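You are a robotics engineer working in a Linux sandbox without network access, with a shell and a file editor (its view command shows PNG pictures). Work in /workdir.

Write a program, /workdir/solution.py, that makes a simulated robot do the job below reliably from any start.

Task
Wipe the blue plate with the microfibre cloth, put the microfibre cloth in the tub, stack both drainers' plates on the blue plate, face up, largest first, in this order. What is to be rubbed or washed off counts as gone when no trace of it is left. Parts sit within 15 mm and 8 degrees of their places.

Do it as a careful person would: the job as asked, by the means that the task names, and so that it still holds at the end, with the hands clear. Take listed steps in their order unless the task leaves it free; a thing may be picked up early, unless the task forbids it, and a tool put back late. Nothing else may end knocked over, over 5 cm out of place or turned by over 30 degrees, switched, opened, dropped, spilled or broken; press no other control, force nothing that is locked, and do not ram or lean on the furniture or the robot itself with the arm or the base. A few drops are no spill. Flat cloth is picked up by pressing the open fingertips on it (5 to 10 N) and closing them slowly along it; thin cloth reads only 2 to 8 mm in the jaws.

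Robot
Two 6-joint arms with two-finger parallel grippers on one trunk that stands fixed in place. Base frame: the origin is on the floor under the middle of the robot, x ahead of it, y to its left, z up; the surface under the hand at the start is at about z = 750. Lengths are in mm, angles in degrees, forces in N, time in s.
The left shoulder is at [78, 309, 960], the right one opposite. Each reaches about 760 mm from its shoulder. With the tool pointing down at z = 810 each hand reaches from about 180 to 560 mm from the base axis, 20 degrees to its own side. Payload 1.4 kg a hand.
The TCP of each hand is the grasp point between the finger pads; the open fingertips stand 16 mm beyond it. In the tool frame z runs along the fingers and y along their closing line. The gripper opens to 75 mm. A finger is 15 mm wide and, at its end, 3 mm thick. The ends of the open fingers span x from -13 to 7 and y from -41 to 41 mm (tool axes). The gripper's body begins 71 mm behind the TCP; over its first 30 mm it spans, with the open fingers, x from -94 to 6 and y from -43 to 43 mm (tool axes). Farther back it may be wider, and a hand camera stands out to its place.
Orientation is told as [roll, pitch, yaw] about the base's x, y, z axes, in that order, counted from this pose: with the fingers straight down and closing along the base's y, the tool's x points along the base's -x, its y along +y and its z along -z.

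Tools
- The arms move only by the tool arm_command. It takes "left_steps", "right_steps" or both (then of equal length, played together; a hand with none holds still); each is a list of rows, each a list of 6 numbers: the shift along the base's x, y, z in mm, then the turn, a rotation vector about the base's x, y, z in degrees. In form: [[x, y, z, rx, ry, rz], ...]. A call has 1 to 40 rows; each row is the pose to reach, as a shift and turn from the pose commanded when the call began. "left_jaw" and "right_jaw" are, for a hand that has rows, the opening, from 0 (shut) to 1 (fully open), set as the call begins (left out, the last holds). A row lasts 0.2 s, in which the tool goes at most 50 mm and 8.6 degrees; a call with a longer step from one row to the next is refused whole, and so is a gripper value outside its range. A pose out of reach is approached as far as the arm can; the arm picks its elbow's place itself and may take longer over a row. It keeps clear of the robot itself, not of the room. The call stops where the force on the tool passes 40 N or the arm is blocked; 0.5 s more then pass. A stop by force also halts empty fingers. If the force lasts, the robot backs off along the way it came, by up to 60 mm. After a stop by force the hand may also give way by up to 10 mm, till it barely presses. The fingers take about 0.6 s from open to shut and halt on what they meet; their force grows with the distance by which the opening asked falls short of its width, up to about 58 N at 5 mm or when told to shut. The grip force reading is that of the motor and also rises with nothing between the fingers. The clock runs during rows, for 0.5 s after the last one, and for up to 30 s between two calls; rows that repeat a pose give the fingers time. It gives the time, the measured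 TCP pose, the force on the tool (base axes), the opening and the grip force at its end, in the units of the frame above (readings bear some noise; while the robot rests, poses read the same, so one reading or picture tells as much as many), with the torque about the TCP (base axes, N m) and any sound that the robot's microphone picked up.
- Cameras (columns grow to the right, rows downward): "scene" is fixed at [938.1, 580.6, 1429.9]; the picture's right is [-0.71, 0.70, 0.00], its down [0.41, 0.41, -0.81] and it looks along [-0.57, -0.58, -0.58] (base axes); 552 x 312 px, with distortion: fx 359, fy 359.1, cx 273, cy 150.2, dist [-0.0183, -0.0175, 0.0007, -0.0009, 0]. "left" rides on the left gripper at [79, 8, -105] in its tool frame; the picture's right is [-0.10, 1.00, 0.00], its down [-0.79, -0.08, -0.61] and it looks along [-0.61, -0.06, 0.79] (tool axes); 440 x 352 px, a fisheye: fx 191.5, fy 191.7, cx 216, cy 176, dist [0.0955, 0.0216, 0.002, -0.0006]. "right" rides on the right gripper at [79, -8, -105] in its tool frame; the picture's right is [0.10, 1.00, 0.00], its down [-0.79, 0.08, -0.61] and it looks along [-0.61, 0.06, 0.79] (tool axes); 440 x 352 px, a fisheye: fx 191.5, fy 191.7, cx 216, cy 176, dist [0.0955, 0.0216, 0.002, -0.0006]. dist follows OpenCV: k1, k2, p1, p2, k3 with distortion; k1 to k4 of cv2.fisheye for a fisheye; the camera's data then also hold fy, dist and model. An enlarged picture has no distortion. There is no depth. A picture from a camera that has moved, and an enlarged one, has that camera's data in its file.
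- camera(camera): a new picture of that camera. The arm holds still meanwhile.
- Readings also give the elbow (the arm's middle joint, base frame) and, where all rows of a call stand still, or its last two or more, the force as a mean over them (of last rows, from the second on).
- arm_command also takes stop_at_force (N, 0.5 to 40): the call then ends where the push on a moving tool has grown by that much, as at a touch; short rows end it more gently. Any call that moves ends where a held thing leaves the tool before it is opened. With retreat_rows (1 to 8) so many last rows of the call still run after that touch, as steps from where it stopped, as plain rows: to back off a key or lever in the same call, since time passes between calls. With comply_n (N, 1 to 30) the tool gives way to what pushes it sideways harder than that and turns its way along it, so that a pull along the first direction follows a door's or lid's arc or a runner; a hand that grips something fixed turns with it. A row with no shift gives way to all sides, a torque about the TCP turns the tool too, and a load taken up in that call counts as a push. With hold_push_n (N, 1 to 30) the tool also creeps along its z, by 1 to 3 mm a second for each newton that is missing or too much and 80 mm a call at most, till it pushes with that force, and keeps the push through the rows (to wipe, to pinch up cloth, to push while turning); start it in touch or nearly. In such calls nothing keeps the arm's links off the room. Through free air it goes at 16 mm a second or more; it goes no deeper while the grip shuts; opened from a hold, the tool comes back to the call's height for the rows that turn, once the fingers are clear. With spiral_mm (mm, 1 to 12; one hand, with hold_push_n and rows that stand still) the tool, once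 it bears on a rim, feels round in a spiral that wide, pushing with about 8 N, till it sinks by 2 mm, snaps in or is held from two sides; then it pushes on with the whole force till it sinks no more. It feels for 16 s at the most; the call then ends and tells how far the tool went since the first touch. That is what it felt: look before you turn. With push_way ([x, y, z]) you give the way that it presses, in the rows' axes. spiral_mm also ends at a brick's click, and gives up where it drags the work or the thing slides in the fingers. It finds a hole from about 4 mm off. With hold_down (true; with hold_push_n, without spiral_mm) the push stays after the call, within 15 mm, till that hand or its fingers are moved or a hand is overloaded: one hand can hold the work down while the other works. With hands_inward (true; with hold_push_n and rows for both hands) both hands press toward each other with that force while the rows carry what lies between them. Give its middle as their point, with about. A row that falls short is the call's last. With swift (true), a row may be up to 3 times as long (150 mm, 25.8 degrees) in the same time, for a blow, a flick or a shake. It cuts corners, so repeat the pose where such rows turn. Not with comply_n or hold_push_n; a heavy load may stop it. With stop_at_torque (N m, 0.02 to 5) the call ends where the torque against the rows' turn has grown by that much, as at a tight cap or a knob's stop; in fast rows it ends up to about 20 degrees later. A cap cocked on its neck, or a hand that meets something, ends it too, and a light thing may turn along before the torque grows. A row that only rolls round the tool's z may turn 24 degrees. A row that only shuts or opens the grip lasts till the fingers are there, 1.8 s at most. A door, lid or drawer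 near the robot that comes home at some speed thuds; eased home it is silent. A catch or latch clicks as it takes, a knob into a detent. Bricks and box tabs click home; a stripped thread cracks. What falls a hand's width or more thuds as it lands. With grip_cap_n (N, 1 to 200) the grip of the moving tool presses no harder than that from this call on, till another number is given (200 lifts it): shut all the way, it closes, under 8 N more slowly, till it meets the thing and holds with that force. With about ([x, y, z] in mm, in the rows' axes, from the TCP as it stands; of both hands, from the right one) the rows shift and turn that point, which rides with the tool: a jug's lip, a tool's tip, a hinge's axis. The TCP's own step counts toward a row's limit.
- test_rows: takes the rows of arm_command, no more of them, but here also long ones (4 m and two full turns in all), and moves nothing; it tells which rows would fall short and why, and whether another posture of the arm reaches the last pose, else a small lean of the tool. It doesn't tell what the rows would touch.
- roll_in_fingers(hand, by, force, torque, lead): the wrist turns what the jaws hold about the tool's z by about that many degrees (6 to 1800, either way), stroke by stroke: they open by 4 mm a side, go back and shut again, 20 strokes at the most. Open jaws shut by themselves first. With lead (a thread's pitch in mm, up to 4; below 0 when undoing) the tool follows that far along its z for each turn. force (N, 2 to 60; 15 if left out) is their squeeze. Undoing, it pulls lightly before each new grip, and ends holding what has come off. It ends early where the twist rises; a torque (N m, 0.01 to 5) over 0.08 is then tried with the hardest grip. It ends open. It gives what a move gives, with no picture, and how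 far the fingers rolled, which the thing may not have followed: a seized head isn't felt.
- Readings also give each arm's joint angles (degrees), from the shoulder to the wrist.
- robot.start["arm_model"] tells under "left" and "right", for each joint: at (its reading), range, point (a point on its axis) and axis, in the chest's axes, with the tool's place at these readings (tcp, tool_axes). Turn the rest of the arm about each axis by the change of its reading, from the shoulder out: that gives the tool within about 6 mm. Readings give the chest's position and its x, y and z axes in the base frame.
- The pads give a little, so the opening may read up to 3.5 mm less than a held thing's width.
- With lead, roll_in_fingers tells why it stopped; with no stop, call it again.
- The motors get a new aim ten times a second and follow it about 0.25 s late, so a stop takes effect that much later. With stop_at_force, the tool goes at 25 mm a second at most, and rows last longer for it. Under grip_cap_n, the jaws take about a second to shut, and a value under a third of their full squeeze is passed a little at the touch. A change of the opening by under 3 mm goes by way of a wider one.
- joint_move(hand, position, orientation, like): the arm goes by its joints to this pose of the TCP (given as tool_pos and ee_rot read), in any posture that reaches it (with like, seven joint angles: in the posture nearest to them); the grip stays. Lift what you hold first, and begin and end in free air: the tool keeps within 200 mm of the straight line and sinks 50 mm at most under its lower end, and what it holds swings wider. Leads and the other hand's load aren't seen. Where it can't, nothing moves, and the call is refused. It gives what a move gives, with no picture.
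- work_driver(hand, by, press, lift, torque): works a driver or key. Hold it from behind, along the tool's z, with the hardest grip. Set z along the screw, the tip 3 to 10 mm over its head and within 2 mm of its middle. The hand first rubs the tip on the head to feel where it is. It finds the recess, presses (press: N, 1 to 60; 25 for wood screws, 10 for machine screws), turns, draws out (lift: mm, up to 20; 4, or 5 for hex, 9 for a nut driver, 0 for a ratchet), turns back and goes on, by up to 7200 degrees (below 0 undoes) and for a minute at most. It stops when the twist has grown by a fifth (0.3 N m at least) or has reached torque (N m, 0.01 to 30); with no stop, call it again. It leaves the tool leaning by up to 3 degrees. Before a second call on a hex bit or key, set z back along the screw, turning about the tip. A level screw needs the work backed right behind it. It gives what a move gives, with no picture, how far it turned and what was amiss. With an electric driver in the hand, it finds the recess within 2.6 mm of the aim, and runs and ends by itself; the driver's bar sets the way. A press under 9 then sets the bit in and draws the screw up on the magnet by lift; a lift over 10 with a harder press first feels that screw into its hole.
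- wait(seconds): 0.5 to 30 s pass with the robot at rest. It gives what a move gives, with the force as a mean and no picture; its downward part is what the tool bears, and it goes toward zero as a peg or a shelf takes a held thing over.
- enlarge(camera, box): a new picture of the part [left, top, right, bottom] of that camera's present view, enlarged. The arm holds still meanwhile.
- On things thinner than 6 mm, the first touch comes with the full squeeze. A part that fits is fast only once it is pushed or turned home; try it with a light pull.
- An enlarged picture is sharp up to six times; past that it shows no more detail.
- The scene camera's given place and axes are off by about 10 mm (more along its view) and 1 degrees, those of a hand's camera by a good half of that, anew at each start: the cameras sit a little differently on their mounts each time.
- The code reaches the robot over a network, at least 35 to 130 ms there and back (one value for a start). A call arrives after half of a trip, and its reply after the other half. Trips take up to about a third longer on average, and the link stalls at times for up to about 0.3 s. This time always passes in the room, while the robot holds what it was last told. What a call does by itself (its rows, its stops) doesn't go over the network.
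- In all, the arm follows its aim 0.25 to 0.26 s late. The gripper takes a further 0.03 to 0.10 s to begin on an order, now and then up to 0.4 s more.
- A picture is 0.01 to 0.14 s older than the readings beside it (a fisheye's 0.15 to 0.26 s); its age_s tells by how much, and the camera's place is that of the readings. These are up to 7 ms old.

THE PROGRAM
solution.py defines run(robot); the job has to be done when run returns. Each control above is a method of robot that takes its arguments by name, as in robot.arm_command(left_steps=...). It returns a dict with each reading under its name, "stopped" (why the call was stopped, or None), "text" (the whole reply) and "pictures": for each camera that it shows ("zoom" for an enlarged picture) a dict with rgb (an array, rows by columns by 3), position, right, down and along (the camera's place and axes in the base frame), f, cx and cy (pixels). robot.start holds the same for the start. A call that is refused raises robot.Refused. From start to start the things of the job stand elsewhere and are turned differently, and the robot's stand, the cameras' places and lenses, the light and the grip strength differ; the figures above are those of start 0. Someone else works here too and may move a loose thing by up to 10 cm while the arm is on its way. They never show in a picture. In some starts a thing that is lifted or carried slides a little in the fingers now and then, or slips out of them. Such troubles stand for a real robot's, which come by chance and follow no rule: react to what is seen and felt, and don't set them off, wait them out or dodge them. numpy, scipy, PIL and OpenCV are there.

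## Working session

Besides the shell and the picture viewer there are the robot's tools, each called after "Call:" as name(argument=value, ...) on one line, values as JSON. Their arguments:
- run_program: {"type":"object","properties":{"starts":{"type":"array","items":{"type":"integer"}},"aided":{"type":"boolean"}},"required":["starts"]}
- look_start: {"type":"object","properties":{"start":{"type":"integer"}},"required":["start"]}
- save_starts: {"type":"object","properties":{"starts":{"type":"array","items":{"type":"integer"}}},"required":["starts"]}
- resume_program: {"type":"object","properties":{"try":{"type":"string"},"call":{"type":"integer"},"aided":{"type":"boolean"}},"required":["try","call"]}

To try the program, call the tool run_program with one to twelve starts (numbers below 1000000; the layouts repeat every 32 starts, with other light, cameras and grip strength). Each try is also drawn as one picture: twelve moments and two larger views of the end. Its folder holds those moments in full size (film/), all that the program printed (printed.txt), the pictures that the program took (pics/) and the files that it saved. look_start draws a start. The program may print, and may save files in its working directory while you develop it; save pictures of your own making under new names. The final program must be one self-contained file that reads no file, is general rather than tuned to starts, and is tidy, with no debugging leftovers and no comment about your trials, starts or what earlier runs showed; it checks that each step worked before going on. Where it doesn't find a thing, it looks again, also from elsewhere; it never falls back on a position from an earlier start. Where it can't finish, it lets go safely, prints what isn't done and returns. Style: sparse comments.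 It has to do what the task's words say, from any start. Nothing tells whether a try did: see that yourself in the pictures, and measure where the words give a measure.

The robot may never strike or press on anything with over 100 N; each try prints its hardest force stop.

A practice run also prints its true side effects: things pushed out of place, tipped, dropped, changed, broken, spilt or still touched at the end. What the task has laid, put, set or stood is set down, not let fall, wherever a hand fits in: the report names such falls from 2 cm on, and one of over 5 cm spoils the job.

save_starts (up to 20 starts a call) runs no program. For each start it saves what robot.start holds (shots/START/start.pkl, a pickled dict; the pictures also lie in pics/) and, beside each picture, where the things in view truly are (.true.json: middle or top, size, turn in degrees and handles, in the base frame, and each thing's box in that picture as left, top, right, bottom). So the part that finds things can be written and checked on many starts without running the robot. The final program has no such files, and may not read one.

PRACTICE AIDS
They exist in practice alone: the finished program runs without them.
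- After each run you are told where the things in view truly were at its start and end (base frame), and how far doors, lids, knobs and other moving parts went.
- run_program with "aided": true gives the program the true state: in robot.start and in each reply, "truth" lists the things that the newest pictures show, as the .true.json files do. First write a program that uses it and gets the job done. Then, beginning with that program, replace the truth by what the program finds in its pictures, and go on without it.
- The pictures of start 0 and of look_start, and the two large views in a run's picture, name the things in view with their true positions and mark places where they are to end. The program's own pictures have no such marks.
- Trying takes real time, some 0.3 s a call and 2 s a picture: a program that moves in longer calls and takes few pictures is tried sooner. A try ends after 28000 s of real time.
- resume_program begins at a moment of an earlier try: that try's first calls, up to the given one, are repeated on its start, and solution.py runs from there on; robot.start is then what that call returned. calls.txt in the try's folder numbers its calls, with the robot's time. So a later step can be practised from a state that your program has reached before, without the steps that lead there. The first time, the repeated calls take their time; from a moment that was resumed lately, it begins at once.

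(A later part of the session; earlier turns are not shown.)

Call:
run_program(starts=[0,9,16,24], aided=true)

```text
start 0: the program ran to its end; ended at 133 s after 82 calls; force stops 0; side effects: cloth is still touched; picture: runs/012_start0/film.png
truly, at the start (base frame, mm): microfibre cloth middle [627.0, -271.0, 767.0], its own corners [[518.0, -238.0, 756.0], [626.0, -274.0, 753.0], [676.0, -313.0, 753.0], [629.0, -275.0, 791.0]], 31% lying open; blue plate middle [490.0, -40.0, 765.0], turned -90.0 degrees; cloth tub top [635.0, 200.0, 754.0], turned -90.0 degrees; enamel plate middle [405.0, 363.0, 848.0], turned -61.0 degrees; enamel plate middle [389.0, -452.0, 848.0], turned 114.0 degrees; snack plate middle [408.0, 311.0, 833.0], turned -61.0 degrees; snack plate middle [411.0, 267.0, 833.0], turned -61.0 degrees; snack plate middle [390.0, -400.0, 833.0], turned 114.0 degrees; cake plate middle [414.0, 216.0, 819.0], turned -61.0 degrees; cake plate middle [391.0, -349.0, 819.0], turned 114.0 degrees; sambal dish middle [418.0, 166.0, 803.0], turned -61.0 degrees; sambal dish middle [392.0, -299.0, 803.0], turned 114.0 degrees; plate drainer middle [391.0, -349.0, 828.0], turned 89.0 degrees; plate drainer middle [411.0, 259.0, 828.0], turned -86.0 degrees
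truly, at the end (base frame, mm): microfibre cloth middle [277.0, 256.0, 965.0], its own corners [[235.0, 223.0, 855.0], [280.0, 227.0, 919.0], [350.0, 254.0, 980.0], [279.0, 315.0, 855.0]], 18% lying open; blue plate middle [490.0, -40.0, 765.0], turned -90.0 degrees; cloth tub top [635.0, 200.0, 754.0], turned -90.0 degrees; enamel plate middle [405.0, 363.0, 848.0], turned -61.0 degrees; enamel plate middle [389.0, -452.0, 848.0], turned 114.0 degrees; snack plate middle [408.0, 311.0, 833.0], turned -61.0 degrees; snack plate middle [411.0, 267.0, 833.0], turned -61.0 degrees; snack plate middle [390.0, -400.0, 833.0], turned 114.0 degrees; cake plate middle [414.0, 216.0, 819.0], turned -61.0 degrees; cake plate middle [391.0, -349.0, 819.0], turned 114.0 degrees; sambal dish middle [418.0, 166.0, 803.0], turned -61.0 degrees; sambal dish middle [392.0, -299.0, 803.0], turned 114.0 degrees; hanging loop middle [348.0, 256.0, 963.0]; plate drainer middle [411.0, 259.0, 828.0], turned -86.0 degrees; plate drainer middle [391.0, -349.0, 828.0], turned 89.0 degrees; tub middle [635.0, 200.0, 772.0], turned -90.0 degrees
the stack is not to be seen
the stack is not to be seen
the tub is not to be seen
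the tub is not to be seen

start 9: the program ran to its end; ended at 143 s after 60 calls; force stops 0; side effects: cloth is still touched; picture: runs/012_start9/film.png
truly, at the start (base frame, mm): microfibre cloth middle [627.0, -171.0, 767.0], its own corners [[518.0, -138.0, 756.0], [626.0, -174.0, 753.0], [676.0, -213.0, 753.0], [629.0, -175.0, 791.0]], 31% lying open; blue plate middle [490.0, 60.0, 765.0], turned -90.0 degrees; cloth tub top [635.0, 300.0, 754.0], turned -90.0 degrees; enamel plate middle [396.0, 466.0, 848.0], turned -64.0 degrees; enamel plate middle [427.0, -346.0, 848.0], turned 109.0 degrees; snack plate middle [397.0, 414.0, 833.0], turned -64.0 degrees; snack plate middle [397.0, 370.0, 833.0], turned -64.0 degrees; snack plate middle [433.0, -295.0, 833.0], turned 109.0 degrees; cake plate middle [398.0, 318.0, 819.0], turned -64.0 degrees; cake plate middle [438.0, -244.0, 819.0], turned 109.0 degrees; sambal dish middle [398.0, 268.0, 803.0], turned -65.0 degrees; sambal dish middle [443.0, -194.0, 803.0], turned 109.0 degrees; checked towel middle [394.0, -548.0, 777.0], its own corners [[384.0, -530.0, 751.0], [414.0, -643.0, 773.0], [366.0, -554.0, 800.0], [413.0, -418.0, 751.0]], 17% lying open; plate drainer middle [397.0, 362.0, 828.0], turned -89.0 degrees; plate drainer middle [438.0, -243.0, 828.0], turned 84.0 degrees
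truly, at the end (base frame, mm): microfibre cloth middle [284.0, -255.0, 980.0], its own corners [[220.0, -258.0, 897.0], [283.0, -251.0, 956.0], [268.0, -324.0, 930.0], [282.0, -251.0, 1048.0]], 19% lying open; blue plate middle [603.0, 102.0, 765.0], turned -50.0 degrees; cloth tub top [646.0, 334.0, 754.0], turned -91.0 degrees; enamel plate middle [396.0, 466.0, 848.0], turned -64.0 degrees; enamel plate middle [427.0, -346.0, 848.0], turned 109.0 degrees; snack plate middle [397.0, 414.0, 833.0], turned -64.0 degrees; snack plate middle [397.0, 370.0, 833.0], turned -64.0 degrees; snack plate middle [433.0, -295.0, 833.0], turned 109.0 degrees; cake plate middle [398.0, 318.0, 819.0], turned -64.0 degrees; cake plate middle [438.0, -244.0, 819.0], turned 109.0 degrees; sambal dish middle [398.0, 268.0, 803.0], turned -65.0 degrees; sambal dish middle [443.0, -194.0, 803.0], turned 109.0 degrees; hanging loop middle [252.0, -321.0, 916.0]; plate drainer middle [397.0, 362.0, 828.0], turned -89.0 degrees; plate drainer middle [438.0, -243.0, 828.0], turned 84.0 degrees; checked towel middle [394.0, -548.0, 777.0], its own corners [[384.0, -530.0, 751.0], [414.0, -643.0, 773.0], [366.0, -554.0, 800.0], [413.0, -418.0, 751.0]], 17% lying open
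the wiping was stopped in row 40 (right hand): the arm was blocked; the commanded pose is now the measured one
the wiping was stopped in row 40 (right hand): the arm was blocked; the commanded pose is now the measured one
the stack is not to be seen
no room for the right hand
no room for the right hand
no room for the right hand

start 16: the program ran to its end; ended at 138 s after 80 calls; force stops 0; side effects: cloth is still touched; picture: runs/012_start16/film.png
truly, at the start (base frame, mm): microfibre cloth middle [627.0, -321.0, 767.0], its own corners [[518.0, -288.0, 756.0], [626.0, -324.0, 753.0], [676.0, -363.0, 753.0], [629.0, -325.0, 791.0]], 31% lying open; blue plate middle [490.0, -90.0, 765.0], turned -90.0 degrees; cloth tub top [635.0, 150.0, 754.0], turned -90.0 degrees; enamel plate middle [440.0, 313.0, 848.0], turned -65.0 degrees; enamel plate middle [428.0, -502.0, 848.0], turned 120.0 degrees; snack plate middle [440.0, 261.0, 833.0], turned -65.0 degrees; snack plate middle [440.0, 217.0, 833.0], turned -65.0 degrees; snack plate middle [423.0, -450.0, 833.0], turned 120.0 degrees; cake plate middle [440.0, 166.0, 819.0], turned -65.0 degrees; cake plate middle [419.0, -399.0, 819.0], turned 120.0 degrees; sambal dish middle [440.0, 116.0, 803.0], turned -65.0 degrees; sambal dish middle [414.0, -349.0, 803.0], turned 120.0 degrees; plate drainer middle [419.0, -398.0, 828.0], turned 95.0 degrees; plate drainer middle [440.0, 209.0, 828.0], turned -90.0 degrees; hanging loop middle [667.0, -389.0, 753.0]
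truly, at the end (base frame, mm): microfibre cloth middle [276.0, 252.0, 961.0], its own corners [[211.0, 233.0, 867.0], [262.0, 254.0, 999.0], [332.0, 226.0, 891.0], [285.0, 253.0, 1012.0]], 18% lying open; blue plate middle [490.0, -90.0, 765.0], turned -90.0 degrees; cloth tub top [635.0, 150.0, 754.0], turned -90.0 degrees; enamel plate middle [440.0, 313.0, 848.0], turned -65.0 degrees; enamel plate middle [428.0, -502.0, 848.0], turned 120.0 degrees; snack plate middle [440.0, 261.0, 833.0], turned -65.0 degrees; snack plate middle [440.0, 217.0, 833.0], turned -65.0 degrees; snack plate middle [423.0, -450.0, 833.0], turned 120.0 degrees; cake plate middle [440.0, 166.0, 819.0], turned -65.0 degrees; cake plate middle [419.0, -399.0, 819.0], turned 120.0 degrees; sambal dish middle [440.0, 116.0, 803.0], turned -65.0 degrees; sambal dish middle [414.0, -349.0, 803.0], turned 120.0 degrees; hanging loop middle [322.0, 223.0, 875.0]; plate drainer middle [440.0, 209.0, 828.0], turned -90.0 degrees; plate drainer middle [419.0, -398.0, 828.0], turned 95.0 degrees; tub middle [635.0, 150.0, 772.0], turned -90.0 degrees
the tub is not to be seen
the tub is not to be seen
the tub is not to be seen
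the tub is not to be seen

start 24: the program ran to its end; ended at 129 s after 71 calls; force stops 0; side effects: none; picture: runs/012_start24/film.png
truly, at the start (base frame, mm): microfibre cloth middle [577.0, -171.0, 767.0], its own corners [[468.0, -138.0, 756.0], [576.0, -174.0, 753.0], [626.0, -213.0, 753.0], [579.0, -175.0, 791.0]], 31% lying open; blue plate middle [440.0, 60.0, 765.0], turned -90.0 degrees; cloth tub top [585.0, 300.0, 754.0], turned -90.0 degrees; enamel plate middle [369.0, 466.0, 848.0], turned -63.0 degrees; enamel plate middle [387.0, -348.0, 848.0], turned 113.0 degrees; snack plate middle [371.0, 414.0, 833.0], turned -63.0 degrees; snack plate middle [373.0, 370.0, 833.0], turned -63.0 degrees; snack plate middle [389.0, -296.0, 833.0], turned 113.0 degrees; cake plate middle [374.0, 319.0, 819.0], turned -63.0 degrees; cake plate middle [391.0, -244.0, 819.0], turned 113.0 degrees; sambal dish middle [376.0, 269.0, 803.0], turned -63.0 degrees; sambal dish middle [392.0, -194.0, 803.0], turned 113.0 degrees; checked towel middle [344.0, -548.0, 777.0], its own corners [[334.0, -530.0, 751.0], [364.0, -643.0, 773.0], [316.0, -554.0, 800.0], [363.0, -418.0, 751.0]], 17% lying open; plate drainer middle [373.0, 362.0, 828.0], turned -88.0 degrees; plate drainer middle [391.0, -244.0, 828.0], turned 88.0 degrees; tub middle [585.0, 300.0, 772.0], turned -90.0 degrees
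truly, at the end (base frame, mm): microfibre cloth middle [572.0, 309.0, 778.0], its own corners [[575.0, 287.0, 757.0], [581.0, 320.0, 783.0], [621.0, 291.0, 763.0], [542.0, 263.0, 767.0]], 25% lying open; blue plate middle [440.0, 60.0, 765.0], turned -90.0 degrees; cloth tub top [585.0, 300.0, 754.0], turned -90.0 degrees; enamel plate middle [369.0, 466.0, 848.0], turned -63.0 degrees; enamel plate middle [387.0, -348.0, 848.0], turned 113.0 degrees; snack plate middle [371.0, 414.0, 833.0], turned -63.0 degrees; snack plate middle [373.0, 370.0, 833.0], turned -63.0 degrees; snack plate middle [389.0, -296.0, 833.0], turned 113.0 degrees; cake plate middle [374.0, 319.0, 819.0], turned -63.0 degrees; cake plate middle [391.0, -244.0, 819.0], turned 113.0 degrees; sambal dish middle [376.0, 269.0, 803.0], turned -63.0 degrees; sambal dish middle [392.0, -194.0, 803.0], turned 113.0 degrees; plate drainer middle [391.0, -244.0, 828.0], turned 88.0 degrees; plate drainer middle [373.0, 362.0, 828.0], turned -88.0 degrees; checked towel middle [344.0, -548.0, 777.0], its own corners [[334.0, -530.0, 751.0], [364.0, -643.0, 773.0], [316.0, -554.0, 800.0], [363.0, -418.0, 751.0]], 17% lying open; tub middle [585.0, 300.0, 772.0], turned -90.0 degrees
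```

```bash
cd /workdir && cut -c1-210 runs/012_start0/trace.txt
```

```text
   0.0 c0   > survey
   2.4 c1    l n9 jaw75  [ 277.  173. 1017.] lag [ 3. -3.  3.] op 75.0 F [-2.  2. -3.] T:cloth [627.0, -271.0, 767.0] top 800.0 blue [490.0, -40.0] 
   2.4 c1    fit#0 survey 0.82 [0.8 0.8 0.8 0.8 0.8 0.8] x [-0.4 -0.1 -1.8 -0.  -0.4  0.5] 
   4.5 c2    r n5 jaw75  [ 279. -170. 1019.] lag [ 1. -0.  1.] op 75.0 F [5. 2. 4.] T:cloth [627.0, -271.0, 767.0] top 800.0 blue [490.0, -40.0] 
   4.5 c2    fit#1 survey 0.78 [0.8 0.7 0.8 0.9 0.6 0.9] x [ 0.5  1.5 -0.6 -0.2 -0.7  0. ] 
   4.5 c3    fit#2 survey 0.88 [0.9] x [-1.1  0.8 -0.   0.  -0.  -0.1  0.4 -0.4  0. ] 
   4.5 c4    fit#3 survey 0.83 [0.8 0.8 0.8 0.9 0.8] x [-0.2  0.   0.1  0.  -0.1  0.2  0.2 -0.6  0.7] 
   4.5 c5    fit#4 survey 0.82 [0.8 0.8 0.8 0.8] x [ 1.3 -0.6 -0.1  0.  -0.1  0.3  0.  -0.5 -0. ] 
   4.5 c6    fit#5 survey 0.75 [0.8] x [ 0.3 -0.   0.   0.  -0.   0.   0.2 -0.1  0.3] 
   4.5 c7    fit#6 survey 0.88 [1.] x [-0.1 -0.2  0.1 -1.  -0.4  0.  -1.1 -0.5  0. ] 
   4.5 c7   > take right
   4.5 c8    patch#7 (16956, array([ 608.9, -247.4,  778. ])) T:cloth [627.0, -271.0, 767.0] top 800.0 blue [490.0, -40.0]
   4.5 c8    > stance right 
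   4.5 c8     < stance lean 20 bearing 5
   4.5 c8    > park left
   8.6 c9     l n4   [ 283.  246. 1023.] lag [-3.  4. -3.] op 75.0 F [ 1. -2.  2.] T:cloth [627.0, -271.0, 767.0] top 800.0 blue [490.0, -40.0] 
   8.6 c9    > face right  
  11.4 c10    r n11 jaw75  [ 564. -240.  911.] lag [ 4. -1. -3.] op 75.0 F [-11.   0.  -2.] T:cloth [627.0, -271.0, 767.0] top 800.0 blue [490.0, -40.0] 
  11.4 c11   patch#8 (19062, array([ 628.6, -276.4,  778. ])) T:cloth [627.0, -271.0, 767.0] top 800.0 blue [490.0, -40.0]
  11.4 c11   > face right  
  12.7 c12    r n3 jaw75  [ 592. -268.  909.] lag [-4.  0. -2.] op 75.0 F [-10.   0.  -2.] T:cloth [627.0, -271.0, 767.0] top 800.0 blue [490.0, -40.0] 
  12.7 c13   patch#9 (18648, array([ 629.3, -278.4,  778. ])) T:cloth [627.0, -271.0, 767.0] top 800.0 blue [490.0, -40.0]
  12.7 c13   > stance right 
  12.7 c13    < stance lean 25 bearing 2
  14.3 c14   r n4   [ 626. -278.  843.] lag [ 3. -1. -1.] op 75.0 F [-12.  -0.   0.] T:cloth [627.0, -271.0, 767.0] top 800.0 blue [490.0, -40.0] 
  16.3 c15   r n6   [ 636. -279.  786.] lag [-7.  0. -4.] op 75.0 F [9. 2. 1.] T:cloth [627.0, -271.0, 766.0] top 801.0 blue [490.0, -40.0] 
  18.1 c16   r n6  push [ 638. -279.  776.] lag [-2. -0. 10.] op 75.0 F [1. 0. 4.] T:cloth [627.0, -271.0, 765.0] top 801.0 blue [490.0, -40.0] 
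  24.3 c17   r n6 jaw0  [ 641. -274.  775.] lag [-2. -4.  2.] op 15.7 F [2. 1. 4.] T:cloth [629.0, -268.0, 767.0] top 804.0 blue [490.0, -40.0] 
  25.5 c18   r n3 jaw0  [ 641. -274.  776.] lag [ 0. -0. -1.] op 11.8 F [3. 1. 4.] T:cloth [629.0, -267.0, 767.0] top 805.0 blue [490.0, -40.0] 
  27.7 c19   r n8   [ 620. -279.  907.] lag [ 9.  1. 33.] op 11.7 F [ 8. -1. -0.] T:cloth [613.0, -273.0, 874.0] top 927.0 blue [490.0, -40.0] 
  27.7 c19  > wipe right
  27.7 c19   > stance right  
  27.7 c19    < stance lean 20 bearing 32
  30.9 c20   r n12   [495. -35. 948.] lag [-6.  6. -8.] op 11.4 F [14.  7.  3.] T:cloth [490.0, -43.0, 916.0] top 968.0 blue [490.0, -40.0] 
  30.9 c21   fit#10 wipe 0.53 [0.6] x [-0.1 -0.5 -0.1  0.2 -0.  -0.1  0.1 -0.   0. ] 
  30.9 c21   fit#11 wipe 0.53 [0.6] x [-0.1 -0.2 -0.   0.  -0.   0.   0.1 -0.   0. ] WIDE
  30.9 c21   > stance right  
  30.9 c21    < stance lean 20 bearing 32
  33.6 c22   r n8   [489. -30. 829.] lag [  1.   0. -17.] op 11.4 F [ 0. -0.  2.] T:cloth [489.0, -37.0, 805.0] top 853.0 blue [490.0, -40.0] 
  35.6 c23   r n7  push [489. -29. 808.] lag [-0. -0. 20.] op 11.4 F [ 0. -0.  3.] T:cloth [488.0, -37.0, 789.0] top 833.0 blue [490.0, -40.0] 
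  44.2 c24   r n40  push [527. -19. 783.] lag [-38. -10.  25.] op 11.4 F [7. 2. 7.] T:cloth [530.0, -27.0, 779.0] top 828.0 blue [490.0, -40.0] 
  52.8 c25   r n40  push [496. -15. 782.] lag [ -6. -14.   1.] op 11.3 F [5. 1. 7.] T:cloth [501.0, -20.0, 778.0] top 830.0 blue [490.0, -40.0] 
  55.0 c26   r n8   [441. -54. 884.] lag [48. 25. 56.] op 11.3 F [-7. -3. -5.] T:cloth [441.0, -56.0, 858.0] top 926.0 blue [490.0, -40.0] 
  55.0 c26  > aside right
  58.6 c27   r n14   [ 537. -207.  958.] lag [  1.  -6. -18.] op 11.1 F [4. 1. 3.] T:cloth [538.0, -204.0, 927.0] top 987.0 blue [490.0, -40.0] 
  58.6 c27  > specks left
  58.6 c28   fit#12 specks 0.89 [1.] x [-0.2 -0.2  0.4  0.7 -0.4 -0.   0.3 -0.2 -0. ] 
  58.6 c30   zoom#13
  58.6 c30   < specks 0
  58.6 c30  > stance right 
  58.6 c30   !! stance Trouble('no room for the right hand')
  58.6 c30  > lay right stack
  58.6 c30   > stance right  
  58.6 c30    < stance lean 10 bearing 32
  61.4 c31   r n8   [493. -37. 938.] lag [-3.  8.  2.] op 11.1 F [-2. -2. -0.] T:cloth [495.0, -42.0, 908.0] top 969.0 blue [490.0, -40.0] 
  61.4 c32   fit#14 lay 0.43 [0.5] x [-0.1  0.1  0.1 -0.   0.1 -0.2 -0.   0.   0. ] 
  61.4 c32   fit#15 lay 0.43 [0.5] x [-0.2  0.   0.  -0.   0.  -0.2 -0.   0.   0. ] WIDE
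  61.4 c32   > face right    
  63.6 c33    r n6   [ 376.  -91. 1019.] lag [-1.  0.  8.] op 10.9 F [7. 3. 4.] T:cloth [380.0, -96.0, 988.0] top 1047.0 blue [490.0, -40.0] 
  63.6 c34   fit#16 lay 0.37 [0.4] x [ 0.   0.2  0.2 -0.1  0.1 -0.  -0.1  0.   0. ] 
  63.6 c34   fit#17 lay 0.37 [0.4] x [-0.   0.2  0.  -0.   0.  -0.  -0.   0.  -0. ] WIDE
  63.6 c34   > face right    
  66.0 c35    r n7   [ 355.  -11. 1029.] lag [ 6. -3. -3.] op 10.9 F [-5. -8. -7.] T:cloth [364.0, -20.0, 999.0] top 1059.0 blue [490.0, -40.0] 
  66.0 c36   fit#18 lay 0.42 [0.5] x [ 0.2  0.6  0.3 -0.3  0.2 -0.  -0.1  0.1  0. ] 
  66.0 c36   fit#19 lay 0.42 [0.4] x [ 0.2  0.4  0.  -0.   0.  -0.1 -0.1  0.1 -0. ] WIDE
  66.0 c36   > face right    
  69.2 c37    r n11   [ 434. -148. 1022.] lag [-4.  2.  4.] op 10.4 F [8. 2. 5.] T:cloth [431.0, -146.0, 992.0] top 1052.0 blue [490.0, -40.0] 
  69.2 c38   fit#20 lay 0.41 [0.4] x [-0.3 -0.1 -0.1 -0.1 -0.2  0.  -0.  -0.1 -0. ] 
  69.2 c38   fit#21 lay 0.41 [0.4] x [-0.  -0.  -0.   0.  -0.   0.   0.  -0.1 -0. ] WIDE
  69.2 c38   !! lay Trouble('the stack is not to be seen')
  69.2 c38  > stance right 
  69.2 c38   !! stance Trouble('no room for the right hand')
  69.2 c38  > lay right stack
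  69.2 c38   > stance right  
  69.2 c38    < stance lean 10 bearing 32
  71.8 c39   r n7   [487. -29. 946.] lag [ 3. -1. -6.] op 10.1 F [-9. -7. -4.] T:cloth [489.0, -31.0, 915.0] top 971.0 blue [490.0, -40.0] 
  71.8 c40   fit#22 lay 0.44 [0.5] x [-0.1  0.1 -0.   0.1  0.  -0.2  0.   0.   0. ] 
  71.8 c40   fit#23 lay 0.44 [0.5] x [-0.1  0.1 -0.   0.  -0.  -0.1  0.  -0.   0. ] WIDE
  71.8 c40   > face right    
  74.0 c41    r n6   [ 377.  -90. 1021.] lag [-2. -1.  5.] op 9.9 F [5. 3. 0.] T:cloth [382.0, -94.0, 990.0] top 1047.0 blue [490.0, -40.0] 
  74.0 c42   fit#24 lay 0.39 [0.4] x [ 0.   0.2  0.1 -0.1  0.   0.  -0.   0.  -0. ] 
  74.0 c42   fit#25 lay 0.39 [0.4] x [-0.   0.1  0.  -0.   0.  -0.  -0.   0.   0. ] WIDE
  74.0 c42   > face right    
  76.5 c43    r n7   [ 359.  -14. 1029.] lag [ 1.  1. -3.] op 9.4 F [-1. -4. -2.] T:cloth [371.0, -23.0, 999.0] top 1057.0 blue [490.0, -40.0] 
  76.5 c44   fit#26 lay 0.41 [0.4] x [ 0.2  0.6  0.3 -0.3  0.2 -0.  -0.1  0.1  0. ] 
  76.5 c44   fit#27 lay 0.41 [0.4] x [ 0.2  0.4  0.  -0.   0.  -0.1 -0.1  0.1 -0. ] WIDE
  76.5 c44   > face right    
  80.0 c45    r n12   [ 433. -148. 1020.] lag [-3.  2.  6.] op 8.1 F [-3.  0. -3.] T:cloth [431.0, -144.0, 989.0] top 1046.0 blue [490.0, -40.0] 
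  80.0 c46   fit#28 lay 0.42 [0.4] x [-0.4 -0.1 -0.1 -0.  -0.2  0.  -0.  -0.1 -0. ] 
  80.0 c46   fit#29 lay 0.42 [0.4] x [-0.1 -0.  -0.   0.  -0.  -0.   0.  -0.1  0. ] WIDE
  80.0 c46   !! lay Trouble('the stack is not to be seen')
  80.0 c46  > stance right 
  80.0 c46   !! stance Trouble('no room for the right hand')
  80.0 c46  > lay right stack
  80.0 c46   > stance right  
  80.0 c46    < stance lean 10 bearing 32
  82.6 c47   r n7   [486. -29. 948.] lag [ 5. -1. -8.] op 8.1 F [-11.  -7.  -6.] T:cloth [488.0, -30.0, 915.0] top 971.0 blue [490.0, -40.0] 
  82.6 c48   fit#30 lay 0.46 [0.5] x [-0.1  0.  -0.   0.1  0.  -0.2  0.   0.   0. ] 
  82.6 c48   fit#31 lay 0.45 [0.5] x [-0.1  0.1 -0.   0.  -0.  -0.1  0.  -0.   0. ] WIDE
  82.6 c48   > stance right  
  82.6 c48    < stance lean 10 bearing 32
  85.5 c49   r n9   [496. -25. 816.] lag [-5. -5. -8.] op 8.1 F [-6. -3.  2.] T:cloth [495.0, -30.0, 793.0] top 839.0 blue [490.0, -40.0] 
  87.2 c50   r n4 jaw75  [494. -26. 812.] lag [1. 1. 3.] op 74.5 F [-5. -4.  0.] T:cloth [499.0, -37.0, 782.0] top 835.0 blue [490.0, -40.0] 
  88.7 c51   r n4   [489. -30. 859.] lag [1. 0. 9.] op 74.5 F [-3. -2. -2.] T:cloth [499.0, -37.0, 782.0] top 834.0 blue [490.0, -40.0] 
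  88.7 c51  > take left
  88.7 c51   > stance left 
  88.7 c51    < stance lean 20 bearing -37
  88.7 c51   > park right
  91.7 c52    r n12   [ 279. -250. 1023.] lag [ 1.  0. -3.] op 74.5 F [2. 2. 4.] T:cloth [499.0, -37.0, 782.0] top 834.0 blue [490.0, -40.0] 
  91.7 c52   > face left  
  94.5 c53    l n11 jaw75  [444.  -0. 939.] lag [ 0. -5. -3.] op 75.0 F [-8.  6. -3.] T:cloth [499.0, -37.0, 782.0] top 834.0 blue [490.0, -40.0] 
  94.5 c54   patch#32 (17550, array([496.9, -49.2, 778. ])) T:cloth [499.0, -37.0, 782.0] top 834.0 blue [490.0, -40.0]
  94.5 c54   > face left  
  95.9 c55    l n3 jaw75  [451. -23. 908.] lag [ 0.  0. -2.] op 75.0 F [-9.  7. -0.] T:cloth [499.0, -37.0, 782.0] top 834.0 blue [490.0, -40.0] 
  95.9 c56   patch#33 (18036, array([497.3, -51. , 778. ])) T:cloth [499.0, -37.0, 782.0] top 834.0 blue [490.0, -40.0]
  95.9 c56   > stance left 
  95.9 c56    < stance lean 25 bearing -39
  97.5 c57   l n4   [498. -57. 853.] lag [-0.  6. -2.] op 75.0 F [-10.   8.  -1.] T:cloth [499.0, -37.0, 782.0] top 834.0 blue [490.0, -40.0] 
  99.3 c58   l n6   [497. -52. 793.] lag [ 0.  1. -2.] op 75.0 F [-8.  4.  0.] T:cloth [500.0, -35.0, 779.0] top 818.0 blue [490.0, -40.0] 
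 101.1 c59   l n6  push [501. -55. 783.] lag [-4.  3. 10.] op 75.0 F [-0.  0.  4.] T:cloth [503.0, -36.0, 778.0] top 815.0 blue [490.0, -40.0] 
 107.1 c60   l n6 jaw0  [505. -56. 782.] lag [-3.  1.  1.] op 15.5 F [ 2. -1.  3.] T:cloth [504.0, -40.0, 777.0] top 815.0 blue [490.0, -40.0] 
 108.3 c61   l n3 jaw0  [505. -56. 782.] lag [-0. -0. -0.] op 11.7 F [ 1. -1.  3.] T:cloth [504.0, -40.0, 777.0] top 815.0 blue [490.0, -40.0] 
 110.5 c62   l n8   [488. -43. 912.] lag [ 9. -8. 28.] op 11.7 F [-0.  1. -2.] T:cloth [486.0, -42.0, 868.0] top 929.0 blue [490.0, -40.0] 
 110.5 c62  > stance left 
 110.5 c62   < stance lean 35 bearing 32
 110.5 c62  > lay left tub
 110.5 c62   > stance left  
 110.5 c62    < stance lean 35 bearing 32
 113.9 c63   l n13   [623. 212. 956.] lag [  1.  10. -16.] op 11.2 F [-10.   3.  -2.] T:cloth [618.0, 202.0, 910.0] top 976.0 blue [490.0, -40.0] 
 113.9 c64   fit#34 lay 0.35 [0.4] x [-1.  -0.3 -0.4  0.3 -0.4 -0.1  0.1 -0.2  0. ] 
 113.9 c64   fit#35 lay 0.19 [0.2] x [-0.  -1.3 -0.1  0.3 -0.1  0.4  2.4 -1.3  0.3] WIDE
 113.9 c64   > face left    
 116.4 c65    l n6   [ 491.  206. 1017.] lag [ -7. -10.   8.] op 11.2 F [ 0. -1. -1.] T:cloth [485.0, 202.0, 959.0] top 1035.0 blue [490.0, -40.0] 
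 116.4 c66   fit#36 lay 0.16 [0.2] x [-0.6 -0.5 -0.5  0.4 -0.4 -0.1  0.2 -0.2  0.1] 
 116.4 c66   fit#37 lay 0.35 [0.4] x [-0.4  0.6  0.2 -0.   0.1 -0.6 -0.1  1.3 -0.2] WIDE
 116.4 c66   > face left    
 118.1 c67    l n3   [ 481.  208. 1024.] lag [ 2. -0.  1.] op 11.2 F [-2. -1. -4.] T:cloth [473.0, 206.0, 967.0] top 1042.0 blue [490.0, -40.0] 
 118.1 c68   fit#38 lay 0.17 [0.2] x [-0.5 -0.5 -0.7  0.3 -0.3  0.1  0.1 -0.1 -0.1] 
 118.1 c68   fit#39 lay 0.28 [0.3] x [ 0.5 -0.5  0.1 -0.   0.1  0.5 -0.1  0.9 -0.3] WIDE
 118.1 c68   > face left    
 120.2 c69    l n5   [464. 127. 996.] lag [3. 4. 2.] op 11.1 F [-0.  2. -1.] T:cloth [458.0, 122.0, 937.0] top 1012.0 blue [490.0, -40.0] 
 120.2 c70   fit#40 lay 0.30 [0.3] x [ 1.4  0.8  1.7 -0.4  0.9 -0.  -0.2  0.4 -0. ] 
 120.2 c70   fit#41 lay 0.41 [0.4] x [ 0.1  0.4  0.3 -0.   0.1  0.  -0.2  0.7  0.5] WIDE
 120.2 c70   !! lay Trouble('the tub is not to be seen')
 120.2 c70  > stance left 
 120.2 c70   < stance lean 35 bearing 32
 120.2 c70  > lay left tub
 120.2 c70   > stance left  
 120.2 c70    < stance lean 35 bearing 32
 123.2 c71   l n9   [620. 216. 949.] lag [ 4.  5. -9.] op 11.1 F [-15.   4.  -4.] T:cloth [617.0, 210.0, 890.0] top 969.0 blue [490.0, -40.0] 
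 123.2 c72   fit#42 lay 0.34 [0.4] x [-1.  -0.4 -0.3  0.4 -0.4 -0.2  0.2 -0.2  0. ] 
 123.2 c72   fit#43 lay 0.32 [0.4] x [-0.3 -0.6 -0.3  0.3 -0.2  0.4  2.8 -1.6 -0.2] WIDE
 123.2 c72   > face left    
 125.4 c73    l n6   [ 495.  205. 1020.] lag [-11.  -9.   6.] op 11.1 F [ 7. -2.  3.] T:cloth [486.0, 202.0, 960.0] top 1036.0 blue [490.0, -40.0] 
 125.4 c74   fit#44 lay 0.30 [0.3] x [-0.2 -0.3 -0.1 -0.1 -0.2  0.6 -0.1 -0.1  0. ] 
 125.4 c74   fit#45 lay 0.30 [0.3] x [ 0.  -0.4 -0.  -0.  -0.   0.4 -0.1 -0.1  0. ] WIDE
 125.4 c74   > face left    
 127.1 c75    l n3   [ 481.  207. 1024.] lag [2. 0. 1.] op 11.1 F [ 6. -2.  2.] T:cloth [471.0, 206.0, 965.0] top 1041.0 blue [490.0, -40.0] 
 127.1 c76   fit#46 lay 0.27 [0.3] x [-0.7 -1.5 -0.9 -0.  -0.3  1.  -0.  -0.1 -0.2] 
 127.1 c76   fit#47 lay 0.27 [0.3] x [ 0.1 -0.1  0.1  0.   0.1 -0.1  0.1  1.1 -0.3] WIDE
 127.1 c76   > face left    
 129.1 c77    l n5   [462. 127. 998.] lag [ 5.  4. -1.] op 11.1 F [-1.  2. -2.] T:cloth [456.0, 121.0, 939.0] top 1014.0 blue [490.0, -40.0] 
 129.1 c78   fit#48 lay 0.26 [0.3] x [ 1.5  0.9  1.6 -0.3  1.2 -0.1 -0.1  0.5 -0.2] 
 129.1 c78   fit#49 lay 0.35 [0.4] x [-0.5  0.4  0.2  0.   0.1 -0.3  0.2  1.1  0.1] WIDE
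 129.1 c78   !! lay Trouble('the tub is not to be seen')
 129.1 c78  > park left
 131.9 c79   l n8   [ 286.  255. 1026.] lag [-6. -5. -6.] op 11.1 F [ 5. -4.  4.] T:cloth [278.0, 253.0, 965.0] top 1043.0 blue [490.0, -40.0] 
 131.9 c79  > park right
 132.7 c80   r n1   [ 281. -250. 1022.] lag [-1.  0. -2.] op 74.5 F [2. 1. 3.] T:cloth [277.0, 256.0, 965.0] top 1042.0 blue [490.0, -40.0] 
```

View /workdir/runs/012_start0/film.png

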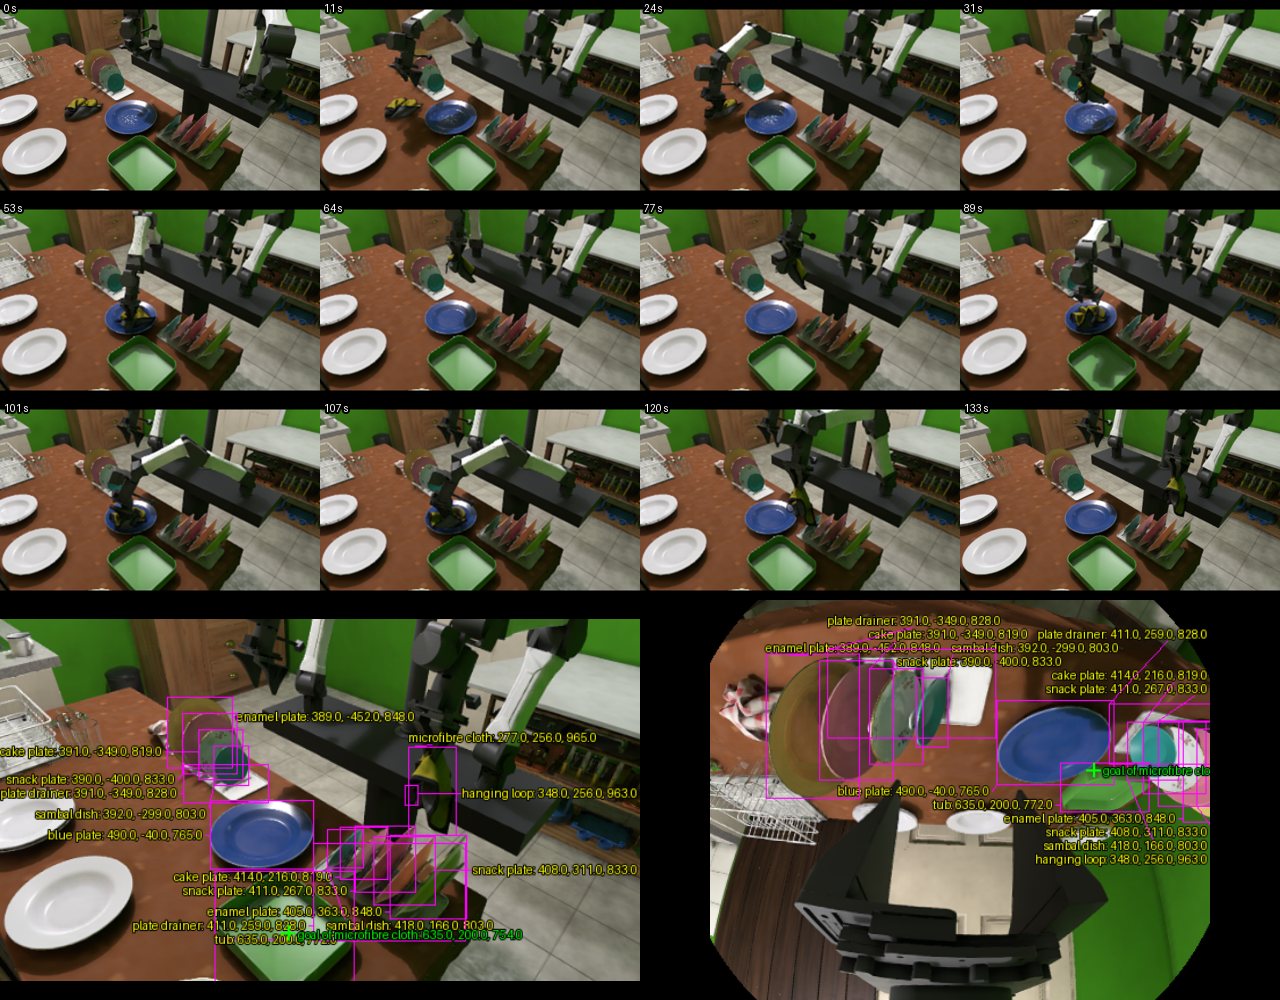

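```bash
cd /workdir && cat showlog.py; grep -v "stance" runs/012_start9/trace.txt | cut -c1-200 | sed -n 10,62p; python3 showlog.py 0.9 "012_start0:[10,14,34]" "012_start16:[10,14]" "012_start9:[10]"
```

```text
import sys,pickle,numpy as np,cv2
from dev import *
def entries(run):
    L=[]
    with open(run+'/log.pkl','rb') as f:
        while True:
            try: L.append(pickle.load(f))
            except EOFError: return L
def viewof(d):
    v=View.__new__(View); v.__dict__=dict(d); return v
def render(e,scale,mask=False):
    name,d,sets=e; v=viewof(d); im=v.rgb.copy()
    if mask: im[~v.clear]=im[~v.clear]//2+np.array([40,0,0],np.uint8)
    k=scale*440/im.shape[1]; im=cv2.resize(im,None,fx=k,fy=k,interpolation=cv2.INTER_CUBIC)
    for ps,c in list(zip(sets,((255,255,255),(0,255,255))))[:1]:
        for p in ps:
            for u,w in v.project(p):
                if abs(u)<5000 and abs(w)<5000: cv2.circle(im,(int((u+.5)*k),int((w+.5)*k)),1,(255,0,0),-1)
    return im
if __name__=='__main__':
    scale=float(sys.argv[1]); ims=[];lab=[]
    for a in sys.argv[2:]:
        run,sel=a.split(':',1); L=entries('runs/'+run)
        for k in np.atleast_1d(eval(f'np.arange(len(L))[{sel}]')):
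            ims.append(render(L[k],scale)); lab.append(f'{run} {k} {L[k][0]}')
    sheet(ims,'pics/a.png',min(len(ims),int(1800/(440*scale))),lab)
   5.5 c7    fit#6 survey 0.89 [1.] x [-0.2 -0.1  0.2 -0.8 -0.5  0.  -0.9 -0.6  0. ] 
   5.5 c7   > take right
   5.5 c8    patch#7 (17478, array([ 622.8, -160.8,  778. ])) T:cloth [627.0, -171.0, 767.0] top 800.0 blue [490.0, 60.0]
   5.5 c8    > park left
   9.3 c9     l n4   [ 284.  248. 1025.] lag [-4.  2. -5.] op 74.9 F [ 2. -2.  2.] T:cloth [627.0, -171.0, 767.0] top 800.0 blue [490.0, 60.0] 
   9.3 c9    > face right  
  12.2 c10    r n11 jaw75  [ 569. -162.  890.] lag [ 2. -3. -4.] op 74.9 F [-10.  -1.   0.] T:cloth [627.0, -171.0, 767.0] top 800.0 blue [490.0, 60.0] 
  12.2 c11   patch#8 (18603, array([ 629.1, -171.3,  778. ])) T:cloth [627.0, -171.0, 767.0] top 800.0 blue [490.0, 60.0]
  14.1 c12   r n6   [ 631. -173.  845.] lag [-2.  1. -3.] op 74.9 F [-13.  -5.  -1.] T:cloth [627.0, -171.0, 767.0] top 800.0 blue [490.0, 60.0] 
  15.9 c13   r n6   [ 634. -171.  789.] lag [-5. -1. -7.] op 74.9 F [-2. -0.  2.] T:cloth [627.0, -171.0, 765.0] top 800.0 blue [490.0, 60.0] 
  17.7 c14   r n6  push [ 637. -170.  781.] lag [-3. -0.  9.] op 74.9 F [-1. -2.  4.] T:cloth [628.0, -171.0, 764.0] top 800.0 blue [490.0, 60.0] 
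  23.9 c15   r n6 jaw0  [ 643. -166.  781.] lag [-6. -4.  0.] op 15.8 F [ 0. -1.  3.] T:cloth [631.0, -168.0, 766.0] top 798.0 blue [490.0, 60.0] 
  25.5 c16   r n3 jaw0  [ 643. -166.  780.] lag [-0.  0.  0.] op 12.5 F [-5. -2.  3.] T:cloth [631.0, -168.0, 766.0] top 798.0 blue [490.0, 60.0] 
  27.7 c17   r n8   [ 614. -175.  904.] lag [15.  4. 36.] op 12.2 F [-3. -1. -3.] T:cloth [604.0, -179.0, 854.0] top 916.0 blue [490.0, 60.0] 
  27.7 c17  > wipe right
  30.7 c18   r n11   [493.  53. 944.] lag [-6.  8. -4.] op 11.2 F [ 5.  4. -1.] T:cloth [481.0, 52.0, 891.0] top 955.0 blue [490.0, 60.0] 
  30.7 c19   fit#9 wipe 0.51 [0.6] x [ 0.2 -0.9 -0.5  0.8 -0.1  0.   0.3 -0.   0. ] 
  30.7 c19   fit#10 wipe 0.52 [0.6] x [ 0.1 -0.5 -0.   0.  -0.   0.4  0.2 -0.  -0. ] WIDE
  33.5 c20   r n8   [489.  65. 831.] lag [ -0.  -4. -19.] op 11.2 F [1. 1. 3.] T:cloth [488.0, 63.0, 792.0] top 847.0 blue [490.0, 60.0] 
  35.5 c21   r n7  push [489.  66. 811.] lag [-0. -1. 20.] op 11.2 F [1. 0. 3.] T:cloth [489.0, 63.0, 781.0] top 827.0 blue [490.0, 60.0] 
  44.0 c22   r n40  push [534.  89. 783.] lag [-46. -27.  28.] op 11.2 F [8. 4. 5.] T:cloth [540.0, 80.0, 776.0] top 813.0 blue [510.0, 57.0] 
  53.1 c23   r n40  push [502.  77. 787.] lag [-14. -16.  -4.] op 11.2 F [0. 0. 0.] T:cloth [504.0, 72.0, 776.0] top 808.0 blue [509.0, 57.0] stopped in row 40 (right hand): the arm was blocked; the c
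  53.1 c23   !! wipe Trouble('the wiping was stopped in row 40 (right hand): the arm was blocked; the commanded pose is now the measured one')
  53.1 c23  > wipe right
  59.8 c24   r n28   [483.  59. 941.] lag [ 5.  2. -1.] op 11.2 F [-2. -1.  0.] T:cloth [475.0, 51.0, 895.0] top 958.0 blue [509.0, 57.0] 
  59.8 c25   fit#11 wipe 0.37 [0.4] x [-0.5 -0.9 -0.4  0.6 -0.  -0.4  0.3 -0.   0. ] 
  59.8 c25   fit#12 wipe 0.49 [0.5] x [-0.1  0.2 -0.   0.  -0.  -0.2  0.4 -0.1  0. ] WIDE
  61.6 c26   r n3   [508.  58. 937.] lag [ 5. -0.  3.] op 11.2 F [-0.  1.  0.] T:cloth [502.0, 50.0, 888.0] top 951.0 blue [509.0, 57.0] 
  61.6 c27   fit#13 wipe 0.51 [0.6] x [-0.  -0.1 -0.1  0.  -0.1  0.2  0.  -0.  -0. ] 
  61.6 c27   fit#14 wipe 0.51 [0.6] x [-0.  -0.1 -0.   0.  -0.   0.2  0.  -0.  -0. ] WIDE
  64.4 c28   r n8   [516.  61. 817.] lag [-3. -4. -5.] op 11.2 F [-1.  1.  3.] T:cloth [511.0, 55.0, 784.0] top 833.0 blue [509.0, 57.0] 
  66.4 c29   r n7  push [518.  62. 797.] lag [-2. -1. 20.] op 11.2 F [-2. -0.  4.] T:cloth [513.0, 55.0, 776.0] top 813.0 blue [509.0, 57.0] 
  75.0 c30   r n40  push [563.  76. 781.] lag [-50. -19.  16.] op 11.2 F [8. 4. 5.] T:cloth [569.0, 67.0, 776.0] top 813.0 blue [558.0, 64.0] 
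  84.1 c31   r n40  push [533.  76. 785.] lag [-20. -19.  -4.] op 11.2 F [ 1.  0. -1.] T:cloth [537.0, 69.0, 777.0] top 812.0 blue [567.0, 63.0] stopped in row 40 (right hand): the arm was blocked; th
  84.1 c31   !! wipe Trouble('the wiping was stopped in row 40 (right hand): the arm was blocked; the commanded pose is now the measured one')
  84.1 c31  > wipe right
  91.5 c32   r n31   [506.  55. 940.] lag [ 7.  2. -0.] op 11.2 F [-2. -1.  1.] T:cloth [502.0, 46.0, 894.0] top 956.0 blue [567.0, 63.0] 
  91.5 c33   fit#15 wipe 0.06 [0.1] x [ 0.  -0.2 -0.1  0.1 -0.   0.   0.  -0.  -0. ] 
  91.5 c33   fit#16 wipe 0.30 [0.3] x [ 0.3 -0.1 -0.   0.2  0.2  0.1  1.9  1.5  0. ] WIDE
  91.5 c33   > face right    
  93.5 c34    r n5   [415. -14. 997.] lag [-3.  2. 15.] op 11.2 F [ 0. -1. -3.] T:cloth [408.0, -27.0, 949.0] top 1013.0 blue [567.0, 63.0] 
  93.5 c35   fit#17 wipe 0.28 [0.3] x [ 0.9 -0.4  0.3  0.   0.3  0.2  0.   0.1 -0. ] 
  93.5 c35   fit#18 wipe 0.29 [0.3] x [ 0.  -0.1  0.1  0.   0.1 -0.   0.2  0.6 -0. ] WIDE
  93.5 c35   > face right    
  95.9 c36    r n7   [350.  60. 992.] lag [ 4. -3. -5.] op 10.9 F [-1. -4. -2.] T:cloth [345.0, 55.0, 941.0] top 1006.0 blue [567.0, 63.0] 
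  95.9 c37   fit#19 wipe 0.21 [0.2] x [ 0.8 -1.6  0.8  0.3  0.4  0.5  0.1  0.2  0. ] 
  95.9 c37   fit#20 wipe 0.29 [0.4] x [ 0.9 -1.   0.6  0.1  0.3  0.4  0.6  3.   0. ] WIDE
  95.9 c37   > face right    
  99.3 c38    r n12   [460. -97. 980.] lag [-1.  5.  7.] op 10.9 F [-3. -0. -4.] T:cloth [461.0, -106.0, 932.0] top 997.0 blue [567.0, 63.0] 
  99.3 c39   fit#21 wipe 0.22 [0.3] x [ 1.6 -0.3  0.2 -0.   0.2  0.6 -0.   0.1  0. ] 
  99.3 c39   fit#22 wipe 0.27 [0.3] x [ 1.4 -1.3 -0.5  0.3  0.1  0.6  2.9  1.2 -0. ] WIDE
  99.3 c39   !! wipe Trouble('the stack is not to be seen')
  99.3 c39  > wipe right
```

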